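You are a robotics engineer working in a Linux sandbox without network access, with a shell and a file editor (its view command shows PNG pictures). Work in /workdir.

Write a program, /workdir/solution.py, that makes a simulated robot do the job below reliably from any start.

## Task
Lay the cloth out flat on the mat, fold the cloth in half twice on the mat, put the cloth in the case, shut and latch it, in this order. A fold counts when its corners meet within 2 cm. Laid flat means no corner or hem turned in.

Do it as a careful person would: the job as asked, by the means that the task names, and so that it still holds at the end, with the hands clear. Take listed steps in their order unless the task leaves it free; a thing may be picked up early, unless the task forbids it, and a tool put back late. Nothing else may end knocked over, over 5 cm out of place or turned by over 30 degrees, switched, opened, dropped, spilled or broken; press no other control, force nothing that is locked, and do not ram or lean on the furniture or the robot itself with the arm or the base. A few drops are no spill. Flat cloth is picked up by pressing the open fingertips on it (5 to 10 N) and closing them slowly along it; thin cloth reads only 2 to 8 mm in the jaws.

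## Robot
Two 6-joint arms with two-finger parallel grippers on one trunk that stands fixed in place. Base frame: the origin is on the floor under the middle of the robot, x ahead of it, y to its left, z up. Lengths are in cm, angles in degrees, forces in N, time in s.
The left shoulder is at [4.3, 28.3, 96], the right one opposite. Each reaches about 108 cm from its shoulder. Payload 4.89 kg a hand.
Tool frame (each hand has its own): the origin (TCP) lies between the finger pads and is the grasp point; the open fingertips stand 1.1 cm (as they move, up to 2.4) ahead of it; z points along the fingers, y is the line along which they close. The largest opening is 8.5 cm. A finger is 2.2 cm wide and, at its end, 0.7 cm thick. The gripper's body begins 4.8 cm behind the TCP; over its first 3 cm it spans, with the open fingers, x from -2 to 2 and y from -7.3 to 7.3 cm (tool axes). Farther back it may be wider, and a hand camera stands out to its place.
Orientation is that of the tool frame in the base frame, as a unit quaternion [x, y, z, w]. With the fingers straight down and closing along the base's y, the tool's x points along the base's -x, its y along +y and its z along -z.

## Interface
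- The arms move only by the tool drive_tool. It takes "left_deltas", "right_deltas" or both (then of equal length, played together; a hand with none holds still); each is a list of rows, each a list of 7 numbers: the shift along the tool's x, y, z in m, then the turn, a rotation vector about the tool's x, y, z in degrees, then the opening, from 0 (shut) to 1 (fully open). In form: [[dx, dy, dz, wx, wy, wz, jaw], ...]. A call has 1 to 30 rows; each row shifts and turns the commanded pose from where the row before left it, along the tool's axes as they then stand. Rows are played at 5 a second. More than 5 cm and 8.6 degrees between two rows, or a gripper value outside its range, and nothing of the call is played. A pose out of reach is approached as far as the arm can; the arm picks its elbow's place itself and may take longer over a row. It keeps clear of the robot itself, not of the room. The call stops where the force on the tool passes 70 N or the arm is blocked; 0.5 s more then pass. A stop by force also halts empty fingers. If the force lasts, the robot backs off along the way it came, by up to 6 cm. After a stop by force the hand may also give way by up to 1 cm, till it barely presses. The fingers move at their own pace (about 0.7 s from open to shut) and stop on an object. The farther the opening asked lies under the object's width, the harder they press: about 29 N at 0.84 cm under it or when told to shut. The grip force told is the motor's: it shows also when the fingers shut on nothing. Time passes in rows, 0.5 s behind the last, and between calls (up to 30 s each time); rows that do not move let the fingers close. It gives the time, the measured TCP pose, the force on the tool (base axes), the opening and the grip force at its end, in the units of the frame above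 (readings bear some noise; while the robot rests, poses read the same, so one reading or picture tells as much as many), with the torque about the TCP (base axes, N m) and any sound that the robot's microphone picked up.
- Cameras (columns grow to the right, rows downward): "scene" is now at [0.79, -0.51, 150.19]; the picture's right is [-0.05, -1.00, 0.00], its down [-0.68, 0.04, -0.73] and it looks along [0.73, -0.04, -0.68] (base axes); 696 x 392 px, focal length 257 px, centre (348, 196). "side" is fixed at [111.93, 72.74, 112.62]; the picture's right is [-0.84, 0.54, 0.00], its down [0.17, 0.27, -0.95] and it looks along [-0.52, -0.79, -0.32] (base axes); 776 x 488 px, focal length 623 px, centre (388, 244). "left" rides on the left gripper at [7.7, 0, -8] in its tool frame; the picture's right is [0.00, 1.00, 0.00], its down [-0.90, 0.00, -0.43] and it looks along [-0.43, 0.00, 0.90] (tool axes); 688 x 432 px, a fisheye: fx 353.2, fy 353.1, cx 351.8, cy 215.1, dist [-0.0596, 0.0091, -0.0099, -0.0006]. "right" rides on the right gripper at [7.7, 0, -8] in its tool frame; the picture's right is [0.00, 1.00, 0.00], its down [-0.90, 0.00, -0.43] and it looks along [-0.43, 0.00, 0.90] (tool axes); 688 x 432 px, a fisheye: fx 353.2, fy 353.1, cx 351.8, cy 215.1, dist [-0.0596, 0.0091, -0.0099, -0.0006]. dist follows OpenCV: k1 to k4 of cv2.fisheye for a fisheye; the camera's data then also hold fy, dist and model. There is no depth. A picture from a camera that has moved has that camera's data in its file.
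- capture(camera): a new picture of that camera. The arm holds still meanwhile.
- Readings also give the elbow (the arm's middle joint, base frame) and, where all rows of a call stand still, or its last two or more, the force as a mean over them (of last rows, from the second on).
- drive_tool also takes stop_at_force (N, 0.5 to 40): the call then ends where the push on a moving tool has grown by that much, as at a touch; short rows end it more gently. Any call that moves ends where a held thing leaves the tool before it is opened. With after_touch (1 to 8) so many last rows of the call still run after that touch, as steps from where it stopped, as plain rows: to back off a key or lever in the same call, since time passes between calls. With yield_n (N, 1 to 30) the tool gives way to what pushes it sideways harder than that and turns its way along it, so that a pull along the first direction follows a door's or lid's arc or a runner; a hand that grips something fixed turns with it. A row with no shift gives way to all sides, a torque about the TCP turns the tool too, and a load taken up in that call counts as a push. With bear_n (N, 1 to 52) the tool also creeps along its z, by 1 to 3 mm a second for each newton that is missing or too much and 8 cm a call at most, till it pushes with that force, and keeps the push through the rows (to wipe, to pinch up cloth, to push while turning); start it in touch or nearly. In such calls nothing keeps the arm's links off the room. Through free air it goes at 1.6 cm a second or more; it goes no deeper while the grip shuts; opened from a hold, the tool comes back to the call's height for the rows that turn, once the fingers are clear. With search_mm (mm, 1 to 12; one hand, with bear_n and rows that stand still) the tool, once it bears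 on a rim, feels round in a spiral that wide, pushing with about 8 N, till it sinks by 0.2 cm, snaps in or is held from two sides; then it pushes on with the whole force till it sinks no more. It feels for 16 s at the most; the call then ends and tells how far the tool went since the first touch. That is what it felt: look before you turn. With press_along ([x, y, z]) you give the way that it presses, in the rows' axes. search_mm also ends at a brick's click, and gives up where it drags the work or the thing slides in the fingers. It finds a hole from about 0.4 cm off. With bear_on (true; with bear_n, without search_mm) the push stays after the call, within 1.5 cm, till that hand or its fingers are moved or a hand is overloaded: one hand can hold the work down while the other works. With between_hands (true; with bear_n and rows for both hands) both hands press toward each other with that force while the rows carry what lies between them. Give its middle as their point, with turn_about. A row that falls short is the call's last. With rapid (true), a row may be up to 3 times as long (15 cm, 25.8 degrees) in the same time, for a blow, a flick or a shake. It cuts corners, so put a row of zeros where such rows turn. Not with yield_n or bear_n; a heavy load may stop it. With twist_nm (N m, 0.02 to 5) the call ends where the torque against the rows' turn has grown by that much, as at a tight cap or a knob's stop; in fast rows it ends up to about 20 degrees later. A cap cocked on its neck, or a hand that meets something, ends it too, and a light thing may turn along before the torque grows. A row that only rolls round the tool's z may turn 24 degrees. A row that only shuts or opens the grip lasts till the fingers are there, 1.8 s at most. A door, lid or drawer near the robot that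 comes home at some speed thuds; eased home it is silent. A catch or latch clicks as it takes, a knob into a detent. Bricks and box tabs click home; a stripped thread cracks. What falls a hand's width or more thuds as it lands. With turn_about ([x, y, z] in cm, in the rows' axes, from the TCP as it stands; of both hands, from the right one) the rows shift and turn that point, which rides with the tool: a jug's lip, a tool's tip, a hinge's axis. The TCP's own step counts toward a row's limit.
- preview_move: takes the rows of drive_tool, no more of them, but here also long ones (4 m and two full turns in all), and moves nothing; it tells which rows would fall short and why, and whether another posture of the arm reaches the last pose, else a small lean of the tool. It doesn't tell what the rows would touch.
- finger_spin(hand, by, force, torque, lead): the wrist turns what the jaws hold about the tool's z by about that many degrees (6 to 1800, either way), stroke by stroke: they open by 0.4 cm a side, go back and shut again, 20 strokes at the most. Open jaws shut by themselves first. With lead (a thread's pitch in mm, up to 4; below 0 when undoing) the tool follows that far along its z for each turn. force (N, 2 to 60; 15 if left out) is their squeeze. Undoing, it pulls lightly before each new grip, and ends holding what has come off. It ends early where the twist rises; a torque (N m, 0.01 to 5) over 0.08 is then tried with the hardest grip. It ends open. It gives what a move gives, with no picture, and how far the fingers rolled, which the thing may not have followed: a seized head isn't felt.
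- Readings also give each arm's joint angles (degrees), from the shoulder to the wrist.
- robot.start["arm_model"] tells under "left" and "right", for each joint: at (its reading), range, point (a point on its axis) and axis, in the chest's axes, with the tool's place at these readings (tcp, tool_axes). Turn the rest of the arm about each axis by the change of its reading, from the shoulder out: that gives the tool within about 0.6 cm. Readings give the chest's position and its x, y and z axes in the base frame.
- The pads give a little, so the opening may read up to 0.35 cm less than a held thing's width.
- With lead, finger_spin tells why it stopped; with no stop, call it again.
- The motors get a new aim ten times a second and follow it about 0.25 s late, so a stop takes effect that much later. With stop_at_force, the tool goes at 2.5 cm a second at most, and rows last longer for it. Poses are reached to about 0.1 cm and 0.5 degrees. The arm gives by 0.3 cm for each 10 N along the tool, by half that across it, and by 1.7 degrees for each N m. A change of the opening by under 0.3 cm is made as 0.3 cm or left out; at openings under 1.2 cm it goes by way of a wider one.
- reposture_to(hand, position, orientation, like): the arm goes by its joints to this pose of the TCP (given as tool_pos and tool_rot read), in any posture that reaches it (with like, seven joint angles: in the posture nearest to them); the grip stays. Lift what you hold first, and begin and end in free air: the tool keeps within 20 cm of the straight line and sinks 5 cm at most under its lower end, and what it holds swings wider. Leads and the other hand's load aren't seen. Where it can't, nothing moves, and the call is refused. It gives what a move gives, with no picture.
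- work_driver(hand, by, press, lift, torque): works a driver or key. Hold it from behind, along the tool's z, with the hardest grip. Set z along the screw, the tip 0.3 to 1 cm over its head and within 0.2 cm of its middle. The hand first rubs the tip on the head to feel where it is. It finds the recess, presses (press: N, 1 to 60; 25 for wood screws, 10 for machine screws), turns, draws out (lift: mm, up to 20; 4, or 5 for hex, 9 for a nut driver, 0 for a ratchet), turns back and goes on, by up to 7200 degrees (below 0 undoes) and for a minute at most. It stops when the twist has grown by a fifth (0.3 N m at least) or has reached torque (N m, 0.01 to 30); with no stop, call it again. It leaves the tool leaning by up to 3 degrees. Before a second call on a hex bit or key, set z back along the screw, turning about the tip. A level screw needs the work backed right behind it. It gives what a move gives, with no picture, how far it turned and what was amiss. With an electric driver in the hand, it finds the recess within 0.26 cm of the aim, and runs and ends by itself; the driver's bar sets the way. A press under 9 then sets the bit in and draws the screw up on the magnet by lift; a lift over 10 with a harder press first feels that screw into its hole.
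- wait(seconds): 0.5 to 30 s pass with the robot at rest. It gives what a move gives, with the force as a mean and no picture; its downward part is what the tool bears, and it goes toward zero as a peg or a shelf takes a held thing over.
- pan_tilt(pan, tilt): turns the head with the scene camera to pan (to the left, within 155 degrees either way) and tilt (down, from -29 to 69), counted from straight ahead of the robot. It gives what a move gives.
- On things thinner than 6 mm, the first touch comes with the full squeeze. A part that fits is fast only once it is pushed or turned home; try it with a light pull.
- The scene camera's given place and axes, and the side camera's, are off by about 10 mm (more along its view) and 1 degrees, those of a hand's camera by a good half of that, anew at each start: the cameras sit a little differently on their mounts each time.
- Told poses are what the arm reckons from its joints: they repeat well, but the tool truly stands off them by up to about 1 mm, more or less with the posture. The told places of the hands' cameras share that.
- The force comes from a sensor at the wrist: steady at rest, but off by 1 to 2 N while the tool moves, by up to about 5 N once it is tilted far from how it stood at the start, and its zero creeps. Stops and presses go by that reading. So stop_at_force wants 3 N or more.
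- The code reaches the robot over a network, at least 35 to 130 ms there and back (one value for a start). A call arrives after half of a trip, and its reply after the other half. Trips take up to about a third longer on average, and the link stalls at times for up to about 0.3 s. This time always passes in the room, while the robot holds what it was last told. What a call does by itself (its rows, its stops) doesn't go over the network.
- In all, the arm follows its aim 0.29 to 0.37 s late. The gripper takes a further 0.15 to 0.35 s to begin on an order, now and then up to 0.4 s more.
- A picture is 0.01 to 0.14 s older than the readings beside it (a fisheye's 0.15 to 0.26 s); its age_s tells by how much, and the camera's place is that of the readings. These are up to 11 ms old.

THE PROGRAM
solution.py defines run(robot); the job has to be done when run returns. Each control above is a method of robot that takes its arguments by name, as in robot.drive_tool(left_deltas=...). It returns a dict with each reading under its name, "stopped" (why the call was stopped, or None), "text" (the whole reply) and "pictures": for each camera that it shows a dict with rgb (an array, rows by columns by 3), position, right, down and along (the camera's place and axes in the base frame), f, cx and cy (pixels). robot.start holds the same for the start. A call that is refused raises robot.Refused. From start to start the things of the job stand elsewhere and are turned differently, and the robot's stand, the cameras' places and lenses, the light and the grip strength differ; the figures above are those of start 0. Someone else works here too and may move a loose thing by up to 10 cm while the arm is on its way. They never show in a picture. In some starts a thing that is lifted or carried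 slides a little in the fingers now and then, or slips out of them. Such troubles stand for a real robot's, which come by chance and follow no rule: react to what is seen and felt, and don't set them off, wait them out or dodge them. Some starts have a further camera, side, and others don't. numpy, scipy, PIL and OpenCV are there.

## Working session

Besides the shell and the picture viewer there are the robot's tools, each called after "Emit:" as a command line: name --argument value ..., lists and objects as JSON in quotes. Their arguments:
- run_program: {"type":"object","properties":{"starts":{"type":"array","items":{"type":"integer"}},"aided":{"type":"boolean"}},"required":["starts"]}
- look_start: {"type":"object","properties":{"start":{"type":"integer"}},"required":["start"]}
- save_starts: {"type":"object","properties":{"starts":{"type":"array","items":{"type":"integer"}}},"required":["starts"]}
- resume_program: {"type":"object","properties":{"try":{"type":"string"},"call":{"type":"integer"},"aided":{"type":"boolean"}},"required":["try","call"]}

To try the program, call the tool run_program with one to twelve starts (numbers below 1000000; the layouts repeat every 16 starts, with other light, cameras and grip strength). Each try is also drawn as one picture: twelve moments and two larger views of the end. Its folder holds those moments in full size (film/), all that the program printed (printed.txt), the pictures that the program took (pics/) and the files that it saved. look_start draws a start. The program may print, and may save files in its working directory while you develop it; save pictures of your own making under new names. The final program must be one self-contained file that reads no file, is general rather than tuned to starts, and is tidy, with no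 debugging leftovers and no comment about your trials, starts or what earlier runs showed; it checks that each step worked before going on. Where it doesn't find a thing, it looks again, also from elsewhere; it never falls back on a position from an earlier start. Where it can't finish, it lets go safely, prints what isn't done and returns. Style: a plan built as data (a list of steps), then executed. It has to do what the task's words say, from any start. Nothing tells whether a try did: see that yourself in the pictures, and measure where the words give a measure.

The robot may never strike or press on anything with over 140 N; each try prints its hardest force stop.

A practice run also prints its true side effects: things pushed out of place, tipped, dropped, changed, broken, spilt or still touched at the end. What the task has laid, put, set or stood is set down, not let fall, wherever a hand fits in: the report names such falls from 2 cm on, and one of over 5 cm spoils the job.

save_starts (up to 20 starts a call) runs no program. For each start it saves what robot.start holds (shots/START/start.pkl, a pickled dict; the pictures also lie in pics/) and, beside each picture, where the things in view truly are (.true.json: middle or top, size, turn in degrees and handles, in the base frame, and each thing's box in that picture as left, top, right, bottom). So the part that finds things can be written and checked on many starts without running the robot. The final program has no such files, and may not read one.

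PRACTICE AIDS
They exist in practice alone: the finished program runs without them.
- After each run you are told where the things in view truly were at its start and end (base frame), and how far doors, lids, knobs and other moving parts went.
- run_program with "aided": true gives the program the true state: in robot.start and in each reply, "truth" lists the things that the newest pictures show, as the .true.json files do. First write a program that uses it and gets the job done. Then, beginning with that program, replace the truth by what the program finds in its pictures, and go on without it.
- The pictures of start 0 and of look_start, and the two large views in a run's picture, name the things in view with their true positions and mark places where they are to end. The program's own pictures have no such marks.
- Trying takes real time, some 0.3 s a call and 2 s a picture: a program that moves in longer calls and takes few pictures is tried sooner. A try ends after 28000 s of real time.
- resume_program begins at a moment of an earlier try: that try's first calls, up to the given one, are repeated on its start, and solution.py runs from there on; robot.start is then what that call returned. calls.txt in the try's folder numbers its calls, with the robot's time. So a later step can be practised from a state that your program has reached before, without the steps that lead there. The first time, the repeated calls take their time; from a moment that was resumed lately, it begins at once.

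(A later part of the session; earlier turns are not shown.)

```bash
    DBG.log("flat?", sides, diagonals, "gaps", shape.gaps(corners), "hem", np.abs(outside_hull(shape.contour, corners)).max().round(2), "over", job.mat.overhang(shape.contour).max().round(1))  #DBG
    return (sides.min() > 0.8 * job.side and np.ptp(sides) < 1.2 and np.ptp(diagonals) < 2.0
            and shape.gaps(corners).max() < 0.8 and np.abs(outside_hull(shape.contour, corners)).max() < 0.9
            and job.mat.overhang(shape.contour).max() < 0)


def lies_folded(job, shape, folds):
    """Whether the silhouette is that of the square folded so often with its corners together."""
    corners = shape.corners()
    wanted = job.side / np.array([2, folds, 2, folds])
    excess = side_lengths(corners) - wanted
    DBG.log("folded?", folds, excess, "gaps", shape.gaps(corners), "out", outside_hull(shape.contour, corners).max().round(2))  #DBG
    return (-1.5 < excess.min() and excess.max() < 1.6 and shape.gaps(corners).max() < 1.5
            and outside_hull(shape.contour, corners).max() < 1.3 and job.mat.overhang(shape.contour).max() < 0.5)


EOF
cat > p6_grips.py <<'EOF'
# ---------------------------------------------------------------- taking hold of the cloth

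LAYER = 0.2                    # the cloth's thickness
SCOOP_DEPTH = 3.0              # how much of an edge is bent up into the jaws


class Grip:
    """How the fingers close on the lying cloth; they meet at a point, closing along a way.

    A pinch presses both fingertips on the cloth and takes its top layer alone.  A scoop sets
    one fingertip on the table outside an edge and slides it to the other, which waits on the
    cloth; the hand leans so that both touch, and all layers are bent up into the jaws.
    """

    def __init__(self, job, hand, point, way, width, layers=0, wanted_yaw=0.0):
        self.point, self.way, self.width, self.layers, self.z = point, way, width, layers, job.mat.z
        arm = job.hands.arm[hand]
        options = []
        for self.yaw in wrap(bearing(way) + np.array([90, -90])):
            self.lean = np.zeros(2)
            leans = [arm.within_reach(self.stance(opening), heading(self.yaw)) - self.stance(opening)
                     for opening in (width, 0)]
            self.lean = max(leans, key=np.linalg.norm)[4:]
            if np.linalg.norm(self.lean) < 30 and arm.can_roll(self.stance(0)):
                options.append((abs(self.yaw - wanted_yaw), self.yaw, self.lean))
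        if not options:
            raise Trouble(f"the cloth is out of the {hand} hand's reach")
        _, self.yaw, self.lean = min(options, key=lambda option: option[0])

    @classmethod
    def scoop(cls, job, hand, edge, inward, layers=1, wanted_yaw=0.0, depth=SCOOP_DEPTH):
        return cls(job, hand, edge + depth * inward, inward, depth + 0.7, layers, wanted_yaw)

    def stance(self, opening):
        """The hand's pose while the jaws are so far open."""
        retreat = tip_retreat(opening)
        if not self.layers:
            return pose(self.point, self.z - retreat, self.yaw, self.lean)
        tilt = min((self.layers * LAYER + 0.06) / (opening + FINGER), np.radians(10.5 + self.layers))
        return pose(self.point - (opening / 2 - retreat * tilt) * self.way,
                    self.z - retreat + (opening / 2 + FINGER) * tilt, self.yaw,
                    self.lean + np.degrees(tilt) * self.way)


def look_closely(job, grips):
    """Bring the hands over their grips; give the silhouette that each one sees there."""
    above = {hand: shifted(grip.stance(grip.width), z=10) for hand, grip in grips.items()}
    openings = dict.fromkeys(grips, 7.0)
    if all(distance(job.hands.pose(hand)[:2], above[hand][:2]) < 6 for hand in grips):
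        job.hands.go(above, openings=openings)
    else:
        job.travel(above, openings)
    views = dict(zip(grips, job.eyes.look(*grips)))
    return {hand: Shape(job, [views[hand]], Grid(grips[hand].point, 20, 0.1)) for hand in grips}


def close_grips(job, grips):
    """Press the fingertips down and close them slowly; tell whether all hands hold the cloth."""
    hands = job.hands
    first = {hand: grip.stance(grip.width) for hand, grip in grips.items()}
    hands.go({hand: [shifted(step, z=3.5), shifted(step, z=0.7)] for hand, step in first.items()},
             openings={hand: grip.width for hand, grip in grips.items()})
    hands.play({hand: [hands.pose(hand)] * 6 for hand in grips}, bear_n=10)
    DBG.log("  landed", [(np.round(hands.pose(k)[2] - first[k][2], 2), hands.reading[k + "_ft_torque"]) for k in grips])  #DBG
    shares = [*np.linspace(1, 0, 13)[1:], 0, 0]
    tracks, openings = {}, {}
    for hand, grip in grips.items():
        sunk = hands.pose(hand)[2] - first[hand][2]
        sway = (0 if grip.layers else 0.06) * heading(grip.yaw)    # a row that stood still would wait for the jaws
        openings[hand] = [share * grip.width for share in shares]
        tracks[hand] = [shifted(grip.stance(opening), *(row % 2 * sway), z=sunk)
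                        for row, opening in enumerate(openings[hand])]
    hands.play(tracks, openings, bear_n=10)
    hands.trace({hand: [shifted(hands.pose(hand), z=1.5)] for hand in grips}, 6)
    DBG.log("GRIP", [(k, g.layers, g.width, np.round(g.point, 1), hands.width(k), hands.holds(k)) for k, g in grips.items()])  #DBG
    return all(map(hands.holds, grips))


def put_back(job, grips):
    """Undo grips: open the fingers the way they closed, and lift them off."""
    shares = np.linspace(0, 1, 7)
    for hand, grip in grips.items():
        job.hands.go({hand: shifted(grip.stance(0), z=0.4)}, 8)
        press = {} if grip.layers else {"bear_n": 8}
        job.hands.play({hand: [shifted(grip.stance(share * grip.width), z=0.3) for share in shares]},
                       {hand: shares * grip.width}, **press)
        job.hands.go({hand: shifted(job.hands.pose(hand), z=5)})


def clear_of_step(job, edge, inward):
    """Whether a scoop here stays clear of the mat's edge, which would stop the sliding finger."""
    corners = [edge + ahead * inward + aside * across(inward) for ahead in (-1.6, SCOOP_DEPTH) for aside in (-1.3, 1.3)]
    return len(set(job.mat.overhang(np.array(corners)) < 0)) == 1


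def take_tip(job, hand, shape, tip, top_layer=False):
    """Take a jutting tip by a scoop or a pinch; after a miss, in another way."""
    wanted_yaw = -60 * SIDE[hand]

    def grip_at(tip, inward, inset):
        if inset is None and clear_of_step(job, tip, inward):
            return Grip.scoop(job, hand, tip, inward, 1.3, wanted_yaw)
        inset = inset or 2.8
        return Grip(job, hand, tip + inset * inward, across(inward), 1.35 * inset, 0, wanted_yaw)

    inward = shape.inward(tip)
    for inset in (3.3, 4.2, None) if top_layer else (None, 3.3, 4.2):
        close = look_closely(job, {hand: grip_at(tip, inward, inset)})[hand]
        DBG.top("close", close.grid, job.mat.z, close.views, [tip] + close.tips(), [])  #DBG
        seen = close.tip_near(tip, 3.0)
        tip = close.edge_near(tip, inward) if seen is None else seen
        if tip is None:
            raise Trouble("the cloth's tip is no longer there")
        if close_grips(job, {hand: grip_at(tip, inward, inset)}):
            return
    raise Trouble("the fingers did not get hold of the cloth")


def take_edges(job, edges, plan_grip):
    """Take edges, given by a point and the way inward for each hand, where a close look shows them."""
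    grips = {hand: plan_grip(hand, point, inward) for hand, (point, inward) in edges.items()}
    for hand, close in look_closely(job, grips).items():
        point, inward = edges[hand]
        seen = close.edge_near(point, inward)
        DBG.log("  edge", hand, np.round(point, 1), None if seen is None else np.round((seen - point) @ inward, 2))  #DBG
        if seen is None or distance(seen, point) > 1.5:
            DBG.top("lost", close.grid, job.mat.z, close.views, [point], [])  #DBG
            raise Trouble("the cloth's edge is no longer there")
        grips[hand] = plan_grip(hand, seen, inward)
    if not close_grips(job, grips):
        put_back(job, grips)
        raise Trouble("the fingers did not get hold of the cloth")
    return grips


def carry(job, routes, speed=15.0):
    """Move the cloth, and make sure that it is still held."""
    job.hands.go(routes, speed)
    if not all(map(job.hands.holds, routes)):
        raise Rumpled("the cloth slipped out of the fingers")


def let_go(job, *hands):
    job.hands.set_opening(dict.fromkeys(hands, 3.0))
    job.hands.go({hand: shifted(job.hands.pose(hand), z=7) for hand in hands}, 10)


def slip_off(job, way, *hands):
    """Open the leaning hands a little and draw them off the laid edge, along a way."""
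    job.hands.set_opening(dict.fromkeys(hands, 1.6))
    now = {hand: job.hands.pose(hand) for hand in hands}
    job.hands.go({hand: [shifted(step, *(4 * way), z=0.5), shifted(step, *(5 * way), z=5)]
                  for hand, step in now.items()}, 7)


def abreast(job, stations, span):
    """Routes for both hands side by side, through stations (x, y, height, lean) over the mat."""
    mat = job.mat
    return {hand: [pose(mat.place(x, y + SIDE[hand] * span / 2), mat.z + height, mat.yaw - 90 * SIDE[hand],
                        lean * heading(mat.yaw)) for x, y, height, lean in stations] for hand in HANDS}


def hang_abreast(job, station, span):
    """Lift the cloth by both hands and swing them side by side to a station."""
    now = {hand: job.hands.pose(hand) for hand in HANDS}
    goal = {hand: route[0] for hand, route in abreast(job, [station], span).items()}
    line = (now["left"] - now["right"])[:2]
    routes = {hand: [] for hand in HANDS}
    for share in np.linspace(0, 1, 6)[1:]:
        steps = {hand: now[hand] + share * (goal[hand] - now[hand]) for hand in HANDS}
        middle = (steps["left"] + steps["right"])[:2] / 2
        half = heading(bearing(line) + share * wrap(job.mat.yaw + 90 - bearing(line))) / 2
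        half *= (1 - share) * np.linalg.norm(line) + share * span
        for hand, step in steps.items():
            z = now[hand][2] + min(2 * share, 1) * (goal[hand][2] - now[hand][2])
            routes[hand].append(pose(middle + SIDE[hand] * half, z, step[3], step[4:]))
    carry(job, routes, 14)


def hand_span(job):
    return distance(job.hands.pose("left")[:2], job.hands.pose("right")[:2])


EOF
cat > p7_spread.py <<'EOF'
# ---------------------------------------------------------------- laying the cloth out

MARGIN = 2.0                   # from the mat's near edge to the laid cloth


def near_line(job):
    return MARGIN - job.mat.size[0] / 2


def trail_out(job):
    """Hang the cloth from the left hand and trail it toward the left; give its shape and far tip."""
    hands, mat = job.hands, job.mat
    start, end = mat.place(-7, -5), mat.place(-7, 31)
    carry(job, {"left": [at_height(hands.pose("left"), mat.z + 28), pose(start, mat.z + 37, -90)]}, 18)
    hands.wait()
    carry(job, {"left": [pose(start + (0, 4), mat.z + 31, -90), pose(end - (0, 8), mat.z + 4, -90),
                         pose(end, mat.z + 1.5, -90)]}, 13)
    shape = look_at_cloth(job, end - (0, 27), ["right"])
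    return shape, shape.contour[np.argmax(np.linalg.norm(shape.contour - end, axis=1))]


def lay_away(job, longest, drop):
    """Hang the cloth taut between both hands and trail it onto the mat, away from the robot."""
    hands = job.hands
    start, y = near_line(job) - 4.5, np.clip(-job.mat.centre[1], -3, 3)
    hang_abreast(job, (start, y, drop + 2, 0), min(hand_span(job), longest - 4))
    pull = np.append(across(heading(job.mat.yaw)), np.zeros(4)) * (longest - hand_span(job)) / 2
    hands.touch({hand: hands.pose(hand) + SIDE[hand] * pull for hand in HANDS}, 3.0)
    DBG.log("STRETCHED", round(hand_span(job), 1), hands.width("left"), hands.width("right")); DBG.photo(job)  #DBG
    end = near_line(job) + drop + 1
    carry(job, abreast(job, [(start + 3, y, drop - 4, 0), (end - 7, y, 4, 0), (end, y, 1.5, 0)], hand_span(job) - 0.5), 10)


def open_up(job, shape):
    """From a heap to a cloth that lies open, with a free hem toward the robot.

    Trailed from any point, the cloth's far tip is a corner.  Held at both and trailed again,
    it shows a neighbour of that corner nearest to the robot.
    """
    hands = job.hands
    tip = (shape.tips() or [shape.contour[0]])[0]
    job.rest("right")
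    for _ in range(4):
        take_tip(job, "left", shape, tip)
        shape, tip = trail_out(job)
        DBG.log("LENGTH", round(distance(tip, hands.pose("left")[:2]), 1))  #DBG
        if distance(tip, hands.pose("left")[:2]) > 0.95 * job.side:
            break
        job.rest("right")
        let_go(job, "left")
    else:
        raise Trouble("no corner of the cloth came free")
    take_tip(job, "right", shape, tip)
    lay_away(job, min(hand_span(job) + 4, 1.3 * job.side), 0.82 * job.side)
    let_go(job, "left")
    held = hands.pose("right")[:2]
    shape = look_at_cloth(job, held + (-10, 17), ["left"])
    if shape.area > 0.8 * job.side ** 2:
        let_go(job, "right")
        return
    take_tip(job, "left", shape, shape.contour[np.argmin(shape.contour[:, 0])], top_layer=True)
    lay_by_corners(job)


def lay_by_corners(job):
    lay_away(job, job.side - 2, job.side - 2)
    let_go(job, *HANDS)


def free_hem(job, shape):
    """The left and right ends of a straight, whole hem that faces the robot, or None."""
    for left, right in sorted(((a, b) for a in shape.tips() for b in shape.tips() if a[1] > b[1]),
                              key=lambda ends: ends[0][0] + ends[1][0]):
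        along = unit(left - right)
        if abs(distance(left, right) - job.side) > 1.8 or along[1] < 0.6 or (shape.middle - left) @ across(along) > 0:
            continue
        bulge = shape.gaps(np.linspace(left, right, 20)).max()
        DBG.log("hem?", np.round(left, 1), np.round(right, 1), round(bulge, 1), round(shape.squareness(left)), round(shape.squareness(right)))  #DBG
        if bulge < 2.0 and max(shape.squareness(left), shape.squareness(right)) < 25:
            return left, right
    return None


def hem_edges(left, right):
    """The places on a hem where the two hands take it."""
    along = unit(left - right)
    return {"left": (left - 3.0 * along, -across(along)), "right": (right + 3.0 * along, -across(along))}


def lay_by_hem(job, edges):
    """Scoop up a hem with both hands and trail the cloth onto the mat, toward the robot."""
    take_edges(job, edges, lambda hand, point, inward: Grip.scoop(job, hand, point, inward, 1, -90 * SIDE[hand]))
    span, drop = hand_span(job) + 0.2, job.side - SCOOP_DEPTH
    end = near_line(job) + SCOOP_DEPTH - 0.3
    hang_abreast(job, (end + drop + 3, 0, drop + 2.5, 15), span)
    job.hands.wait()
    DBG.photo(job)  #DBG
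    carry(job, abreast(job, [(end + drop, 0, drop - 3, 20), (end + 7, 0, 4.5, 42), (end, 0, 1.4, 48)], span), 9)
    slip_off(job, -heading(job.mat.yaw), *HANDS)


def spread_cloth(job):
    """Lay the cloth out flat on the mat."""
    shape = current_shape(job)
    for _ in range(8):
        if lies_flat(job, shape):
            job.side, job.shape = side_lengths(shape.corners()).mean(), shape
            return
        hem = free_hem(job, shape) if shape.area > 0.7 * job.side ** 2 else None
        if hem and all(clear_of_step(job, *edge) for edge in hem_edges(*hem).values()):
            lay_by_hem(job, hem_edges(*hem))
        elif shape.area > 0.7 * job.side ** 2:
            corners = shape.quad()
            take_tip(job, "left", shape, corners[0])
            take_tip(job, "right", shape, corners[3])
            lay_by_corners(job)
        else:
            open_up(job, shape)
        shape = look_at_cloth(job, job.mat.place(-3, 0))
    raise Trouble("the cloth would not lie flat")


EOF
cat > p8_fold.py <<'EOF'
# ---------------------------------------------------------------- folding and stowing

def fold_first(job):
    """Lift the cloth by the middles of its side hems and trail it, hanging double, onto the mat."""
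    shape = current_shape(job)
    if not lies_flat(job, shape):
        raise Rumpled("the cloth no longer lies flat")
    corners = shape.corners()
    middles = {"left": corners[:2].mean(axis=0), "right": corners[2:].mean(axis=0)}
    edges = {hand: (middles[hand], unit(middles[OTHER[hand]] - middles[hand])) for hand in HANDS}
    take_edges(job, edges, lambda hand, point, inward: Grip(
        job, hand, point + 1.7 * inward, across(inward), 5.6, 0, -90 * SIDE[hand]))
    DBG.cloth("pinched")  #DBG
    span, end, y = hand_span(job), near_line(job) + 2, -1.5
    drop = job.side / 2 - 0.7
    carry(job, {hand: at_height(job.hands.pose(hand), job.mat.z + drop) for hand in HANDS}, 8)
    hang_abreast(job, (end + drop + 2, y, drop, 0), span)
    job.hands.wait()
    carry(job, abreast(job, [(end + drop + 1, y, drop - 3, 0), (end + 5, y, 3, 25), (end, y, 1.2, 45)], span), 7)
    slip_off(job, -heading(job.mat.yaw), *HANDS)
    job.shape = look_at_cloth(job, job.mat.place(end + 5, y))
    if not lies_folded(job, job.shape, 1):
        raise Rumpled("the first fold is not true")


def page_turn(job, grip, goal, final_lean):
    """The route that turns a scooped edge over and lays it at the goal."""
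    way = unit(goal - grip.point)
    stations = ((0.06, 5, 0.0), (0.27, 8.5, 0.2), (0.54, 9, 0.5), (0.76, 6.5, 0.8), (0.94, 3.5, 0.96), (1, 1.6, 1))
    yaw = grip.yaw + wrap(bearing(way) - bearing(grip.way))
    return [pose(grip.point + share * (goal - grip.point), job.mat.z + height, yaw, -lean * final_lean * way)
            for share, height, lean in stations]


def fold_second(job):
    """Scoop up both layers at the strip's left end and turn them over onto its right end."""
    shape = current_shape(job)
    if not lies_folded(job, shape, 1):
        raise Rumpled("the cloth no longer lies folded")
    corners = shape.corners()
    start = corners[1] + job.side / 4 * unit(corners[0] - corners[1])
    end = corners[2] + job.side / 4 * unit(corners[3] - corners[2])
    inward = unit(end - start)
    hand = "right" if job.hands.arm["right"].slack(pose(start, job.mat.z, 0, 12 * inward)) > 1.0 else "left"
    job.rest(OTHER[hand])
    grip = take_edges(job, {hand: (start, inward)},
                      lambda hand, point, inward: Grip.scoop(job, hand, point, inward, 2))[hand]
    DBG.cloth("scooped"); DBG.photo(job, hand)  #DBG
    routes = [page_turn(job, grip, end - (SCOOP_DEPTH - 0.3) * inward, lean) for lean in (50, 42, 34, 26)]
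    route = next(filter(lambda route: job.hands.arm[hand].can_follow(route[1:]), routes), routes[-1])
    carry(job, {hand: route[:1]}, 7)
    DBG.photo(job, hand); DBG.cloth("raised")  #DBG
    carry(job, {hand: route[1:]}, 7)
    slip_off(job, inward, hand)
    job.shape = look_at_cloth(job, end - job.side / 4 * inward)
    if not lies_folded(job, job.shape, 2):
        raise Rumpled("the second fold is not true")


def stow_cloth(job):
    """Scoop up the folded cloth by its open edge and trail it into the case."""
    hands = job.hands
    shape = current_shape(job)
    if not lies_folded(job, shape, 2):
        raise Rumpled("the cloth no longer lies folded")
    corners = shape.corners()
    edge = corners[2:].mean(axis=0)
    inward = unit(corners[:2].mean(axis=0) - edge)
    job.rest("left")
    find_case(job)
    case = job.case
    grip = take_edges(job, {"right": (edge, inward)}, lambda hand, point, inward: Grip.scoop(
        job, hand, point, inward, 4, depth=SCOOP_DEPTH + 0.4))["right"]
    DBG.cloth("scooped"); DBG.photo(job, "right")  #DBG
    drop = job.side / 2 - SCOOP_DEPTH
    yaw = wrap(case.yaw - 90, 180)

    def inside(front, height, lean=0.0):
        return pose(case.place(front), case.z + 0.4 + height, yaw, -lean * heading(case.yaw))

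    lift = [pose(grip.point + ahead * inward, job.mat.z + height, grip.yaw) for ahead, height in
            ((1.5, 5), (5, drop - 1), (6, drop + 10))]
    carry(job, {"right": lift}, 8)
    DBG.cloth("hanging"); DBG.photo(job)  #DBG
    carry(job, {"right": [inside(2, drop + 10, 10), inside(-3, drop + 7, 10)]}, 12)
    check_case_in_place(job)
    end = job.side / 4 - SCOOP_DEPTH
    carry(job, {"right": [inside(-6.5, drop + 0.5, 12), inside(-4, drop - 1.2, 18), inside(end - 3, drop - 4.5, 22),
                          inside(end, 2.2, 20)]}, 6)
    DBG.photo(job)  #DBG
    hands.set_opening({"right": 2.0})
    hands.go({"right": [inside(end + 2, 6, 20), inside(end + 2, 11, 10)]}, 7)
    job.travel({"right": job.view_pose(case.centre, 30, yaw)}, {"right": FULL_OPENING})
    shape = Shape(job, job.eyes.look("right"), Grid(case.centre, 30, 0.15), case.z + 1.0)
    DBG.cloth("stowed"); DBG.top("stowed", shape.grid, case.z + 1, shape.views, [], [case.box_corners()[[0, 2, 6, 4]]]); DBG.log("in case", shape.area, side_lengths(shape.corners()), outside_hull(shape.contour, case.box_corners()[:, :2]).max())  #DBG
    if shape.area < 0.15 * job.side ** 2 or outside_hull(shape.contour, case.box_corners()[:, :2]).max() > 0.5:
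        raise Rumpled("the cloth does not lie in the case")


EOF
cat > p9_case.py <<'EOF'
# ---------------------------------------------------------------- handling the case

def check_case_in_place(job):
    """Make sure with one picture that the case still stands where it was last seen."""
    view = job.eyes.look("right")[0]
    rays = case_outline(view)
    share = np.mean(np.abs(case_misfit(job.case, [(view, rays)])) < 0.8) if len(rays) > 20 else 0.0
    DBG.log("in place?", round(share, 2), len(rays))  #DBG
    if share < 0.5:
        DBG.save("moved", view.picture["rgb"][:, :, ::-1])  #DBG
        raise Trouble("the case has been moved")


def carrying_route(job, goal):
    """Poses of the right hand, on a side wall, that take the case from its place to a goal."""
    case, arm = job.case, job.hands.arm["right"]
    turn = wrap(goal.yaw - case.yaw)
    options = []
    for turn in (turn, turn - np.copysign(360, turn)):
        shares = np.linspace(0, 1, 3 + int(abs(turn) / 15))
        cases = [replace(case, centre=case.centre + share * (goal.centre - case.centre), yaw=case.yaw + share * turn)
                 for share in shares]
        for wall in (-1, 1):
            for front, flip in ((-1.0, 180), (1.0, 0)):
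                route = [pose(stage.place(front, wall * (CASE_HALF - 0.15)), case.z + 3.0,
                              wrap(case.yaw + flip) + share * turn) for stage, share in zip(cases, shares)]
                if arm.can_follow(route):
                    room = min(arm.clearance(shifted(step, z=up), stage.lid_surface())
                               for step, stage in zip(route, cases) for up in (0, 6, 12))
                    options.append((min(room, 3) - abs(turn) / 200, room, route))
    DBG.log("carry options", [round(o[1], 1) for o in options])  #DBG
    if not options or max(option[1] for option in options) < 0:
        return None
    return max(options, key=lambda option: option[0])[2]


def move_case(job, goal):
    """Carry the open case by a side wall, just clear of the table, and set it down at the goal."""
    hands = job.hands
    for _ in range(4):
        if distance(job.case.centre, goal.centre) < 2.5 and abs(wrap(job.case.yaw - goal.yaw)) < 12:
            return
        halfway = replace(goal, yaw=job.case.yaw + wrap(goal.yaw - job.case.yaw) / 2)
        stage, route = next(((stage, route) for stage in (goal, halfway) if (route := carrying_route(job, stage))),
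                            (None, None))
        if route is None:
            raise Trouble("the hand cannot take the case")
        job.travel({"right": shifted(route[0], z=9)}, {"right": 5.0})
        check_case_in_place(job)
        hands.go({"right": shifted(route[0], z=4)}, openings={"right": 3.0})
        if hands.touch({"right": route[0]}, 5.0):
            raise Trouble("the fingers met the case's rim")
        hands.set_opening({"right": 0})
        hands.go({"right": shifted(route[0], z=0.9)}, 4)
        if hands.holds("right"):
            hands.go({"right": [shifted(step, z=0.9) for step in route[1:]]}, 10)
            hands.go({"right": route[-1]}, 3)
            job.case = replace(job.case, centre=stage.centre, yaw=stage.yaw)
        hands.set_opening({"right": 3.0})
        find_case(job)
    raise Trouble("the case did not get to its place")


def clear_mat(job):
    """Set the case aside, its lid turned away, so that the hands have room over the mat."""
    job.rest("left")
    find_case(job)
    job.home = job.home or job.case
    move_case(job, replace(job.case, centre=job.mat.place(-5, -45), yaw=job.mat.yaw + 90))


def return_case(job):
    """Put the case back where it stood."""
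    job.rest("left")
    find_case(job, free_lid=True)
    move_case(job, job.home)


LID_GAP = 2.8                  # the jaws' opening round the lid


def lid_route(case, corner, swing, flip):
    """Poses with the jaws loosely round a front corner of the lid, from open to nearly shut.

    The hand leans ever more toward the given side, so that the lid rests on the lower finger.
    """
    outward = heading(case.yaw + corner * swing)
    route = []
    for angle in np.linspace(case.lid - 3.5, 3, 12):
        lean = np.radians(np.clip(92 - angle, 0, 48))
        along = np.append(-np.sin(lean) * outward, -np.cos(lean))
        spot = case.on_lid(LID_LENGTH - 1.4, corner * (CASE_HALF - 1.4), 0, angle)
        normal = case.on_lid(0, 0, 1, angle) - case.on_lid(0, 0, 0, angle)
        closing = unit(normal - (normal @ along) * along)
        axes = np.column_stack([np.cross(flip * closing, along), flip * closing, along])
        route.append(pose_of(spot + closing * LID_GAP / 2 - TIP * along, axes))
    route = np.array(route)
    route[:, 3] = np.degrees(np.unwrap(np.radians(route[:, 3])))
    return [*route, shifted(route[-1], *(3.5 * outward))]


def shut_lid(job):
    """Tip the lid over and ease it down."""
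    hands = job.hands
    find_case(job, free_lid=True)
    if job.case.lid > 70:
        routes = (lid_route(job.case, corner, swing, flip)
                  for swing in (0, 45, 90, 120) for corner in (-1, 1) for flip in (-1, 1))
        route = next(filter(hands.arm["right"].can_follow, routes), None)
        if route is None:
            raise Trouble("the lid is out of reach")
        job.travel({"right": shifted(route[0], z=5)}, {"right": LID_GAP})
        check_case_in_place(job)
        if hands.touch({"right": route[0]}):
            raise Trouble("the fingers met the lid's edge")
        hands.go({"right": route[1:-2]}, 10)
        hands.go({"right": route[-2:]}, 3)
        DBG.log("lid sounds", hands.heard("thud"))  #DBG
        job.case = replace(job.case, lid=0.0)
        find_case(job, free_lid=True)
    if job.case.lid > 5:
        raise Trouble("the lid is not shut")
    job.case = replace(job.case, lid=0.0)


def latch_is_shut(job):
    """Whether, seen from above, the yellow latch lies flat against the case's front."""
    case = job.case
    point = case.place(LATCH_FRONT + 1)[:2]
    yaw = wrap(case.yaw - 90, 180)
    job.travel({"right": job.view_pose(point, 18, yaw)}, {"right": FULL_OPENING})
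    view = job.eyes.look("right")[0]
    grid = Grid(point, 10, 0.1)
    yellow = grid.points[largest_patch(view.from_above(grid, case.z + LATCH_HEIGHT + 1) == YELLOW)]
    if len(yellow) < 50:
        raise Trouble("the latch is not where it was")
    reach = np.percentile((yellow - case.centre) @ heading(case.yaw), 99)
    DBG.log("latch reach", round(reach, 2), DBG.truth.get("case latch", {}).get("now")); DBG.top("latch", grid, case.z + LATCH_HEIGHT + 1, [view])  #DBG
    return reach < LATCH_FRONT + LATCH_LENGTH / 2


def shut_latch(job):
    """Sweep the shut fingers up along the latch's tip until it clicks home."""
    hands, arm = job.hands, job.hands.arm["right"]
    if latch_is_shut(job):
        return
    case = job.case
    yaw = wrap(case.yaw, 180)
    start = arm.within_reach(pose(case.place(LATCH_FRONT + LATCH_LENGTH + 2.4), case.z + 0.9, yaw), heading(yaw))
    start[:2] += 2 * np.radians(start[4:])
    inward = -heading(case.yaw)
    job.travel({"right": shifted(start, *-inward, z=8)}, {"right": 0})
    check_case_in_place(job)
    hands.go({"right": [shifted(start, *-inward), start]}, 6)
    hands.trace({"right": [shifted(start, *(3.8 * inward), z=3.9)]}, 2)
    DBG.log("click", hands.heard("click"))  #DBG
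    hands.go({"right": shifted(start, z=7)}, 8)
    find_case(job)
    if not latch_is_shut(job):
        raise Trouble("the latch did not take")


# ---------------------------------------------------------------- the plan

def withdraw(job):
    job.rest(*HANDS)


PLAN = [
    ("find the mat", survey_mat),
    ("make room on the mat", clear_mat),
    ("lay the cloth out flat", spread_cloth),
    ("fold the cloth once", fold_first),
    ("fold the cloth again", fold_second),
    ("put the cloth in the case", stow_cloth),
    ("put the case back", return_case),
    ("shut the lid", shut_lid),
    ("latch the lid", shut_latch),
    ("bring the hands clear", withdraw),
]
MOST_SETBACKS = 12


def release_safely(job):
    """Lower whatever is still held, let go and lift the hands clear."""
    hands = job.hands
    held = [hand for hand in HANDS if hands.holds(hand)]
    if held:
        hands.touch({hand: at_height(hands.pose(hand), job.mat.z + 2.5) for hand in held}, 6.0)
    hands.set_opening({hand: max(hands.opening[hand], 3.0) for hand in HANDS})
    job.rise(*HANDS)


def execute(job, index=0):
    """Work through the plan; after a setback, go on from the step that mends it."""
    actions = [action for _, action in PLAN]
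    setbacks = 0
    while index < len(PLAN):
        name, action = PLAN[index]
        DBG.state(job, str(index)); DBG.log("STEP", name)  #DBG
        if DBG.stop(index): return  #DBG
        try:
            action(job)
            index += 1
        except (Trouble, job.robot.Refused) as trouble:
            print(f"Setback in '{name}': {trouble}.")
            DBG.log("TROUBLE", trouble)  #DBG
            setbacks += 1
            if isinstance(trouble, Rumpled):
                index = actions.index(spread_cloth)
            try:
                release_safely(job)
            except (Trouble, job.robot.Refused) as further:
                print(f"While letting go: {further}.")
            if setbacks > MOST_SETBACKS:
                print("Not done: " + "; ".join(name for name, _ in PLAN[index:]) + ".")
                return
            if DBG.give_up(setbacks): return  #DBG
    print("The cloth is folded and in the case, which is shut and latched.")


def run(robot):
    robot = DBG.wrap(robot)  #DBG
    execute(Job(robot))
EOF
python3 - <<'EOF'
s=open('dbg.py').read()
s=s.replace("if k not in('robot','hands','eyes')}","if k not in('robot','hands','eyes','shape')}")
s=s.replace("    def state(s,job,name):","""    stop_at=99; most=99
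    def stop(s,i): return i>=s.stop_at
    def give_up(s,n): return n>=s.most
    def photo(s,job,cam=None):
        if cam: im=job.robot.capture(camera=cam)['pictures'][cam]['rgb'][60:,100:600,::-1]
        else:
            try:
                p=job.robot.capture(camera='side')['pictures']['side']; v=View('side',p); c=np.array(s.truth['cloth']['centre']) if 'cloth' in s.truth else np.append(job.mat.centre,80)
                x,y=np.clip(v.pixels(c).astype(int),(130,130),(640,355)); im=p['rgb'][y-130:y+130,x-130:x+130,::-1]
            except Exception: im=job.robot.capture(camera='scene')['pictures']['scene']['rgb'][20:320,190:500,::-1]
        s.save('photo',np.ascontiguousarray(im))
    def state(s,job,name):""")
s=s.replace("open('state_%s.pkl'%name,'wb')); s.log('STATE',name)","open('state_%s_%d.pkl'%(name,s.calls),'wb'))")
open('dbg.py','w').write(s)
EOF
cat > e30.py <<'EOF'
def run(robot):
    job=DBG.load(DBG.wrap(robot),'/workdir/runs/010_start9/state_survey.pkl'); job.hands.opening=dict.fromkeys(HANDS,8.5); job.side=27.; DBG.calls=404; DBG.most=2
    DBG.stop_at=2; execute(job,1)
    k=np.array(DBG.truth['cloth']['own_corners'])[:,:2]; look_at_cloth(job,k.mean(0))
    lay_by_hem(job,hem_edges(np.array([61.9,12.3]),np.array([61.5,-15.])))
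    job.shape=look_at_cloth(job,job.mat.place(-3,0))
    DBG.stop_at=99; execute(job,2)
EOF
python3 build.py e30.py; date
```

```text
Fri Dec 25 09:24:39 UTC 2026
```

Emit:
resume_program --try "023_start9" --call 404 --aided true

```text
start 9: the program ran to its end; ended at 942 s after 112 calls; force stops 0; side effects: none; picture: runs/035_start9/film.png
truly, at the start (base frame, cm): cloth middle [74.1, 30.3, 75.8], its own corners [[79.9, 36.4, 74.1], [78.1, 28.0, 74.1], [64.4, 23.9, 74.1], [77.8, 30.4, 77.0]], 24% lying open; mat top [81.0, 0.0, 74.2], turned -90.0 degrees; case top [87.2, -32.0, 74.4], turned 165.0 degrees; case lid middle [83.7, -44.7, 88.7], turned to 112.0 degrees (shut 0.0, open 112.0); case middle [87.3, -31.6, 76.9], turned 165.0 degrees; case latch middle [90.2, -21.1, 78.4], turned to 75.0 degrees (shut 0.0, open 75.0)
truly, at the end (base frame, cm): cloth middle [58.2, -7.6, 58.1], its own corners [[65.1, -5.1, 41.3], [58.7, -9.9, 51.6], [61.6, -12.4, 74.4], [57.4, -11.9, 52.5]], 12% lying open; mat top [81.0, 0.0, 74.2], turned -90.0 degrees; case top [87.2, -32.0, 74.4], turned 165.0 degrees; case latch middle [90.2, -21.1, 78.4], turned to 75.0 degrees (shut 0.0, open 75.0); case lid middle [83.7, -44.7, 88.7], turned to 112.0 degrees (shut 0.0, open 112.0)
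truly, parts that move: case lid turns from 0 (shut) to 112 (open) degrees: 112 at the start, 112 to 112 on the way, 112 at the end; case latch turns from 0 (shut) to 75 (open) degrees: 75 at the start, 75 to 75 on the way, 75 at the end
Setback in 'make room on the mat': the case has been moved.
Setback in 'make room on the mat': the case has been moved.
Setback in 'fold the cloth once': the first fold is not true.
Setback in 'lay the cloth out flat': the left hand did not get through (stopped in row 18 (left hand): the held thing left the tool; the commanded pose is now the measured one).
```

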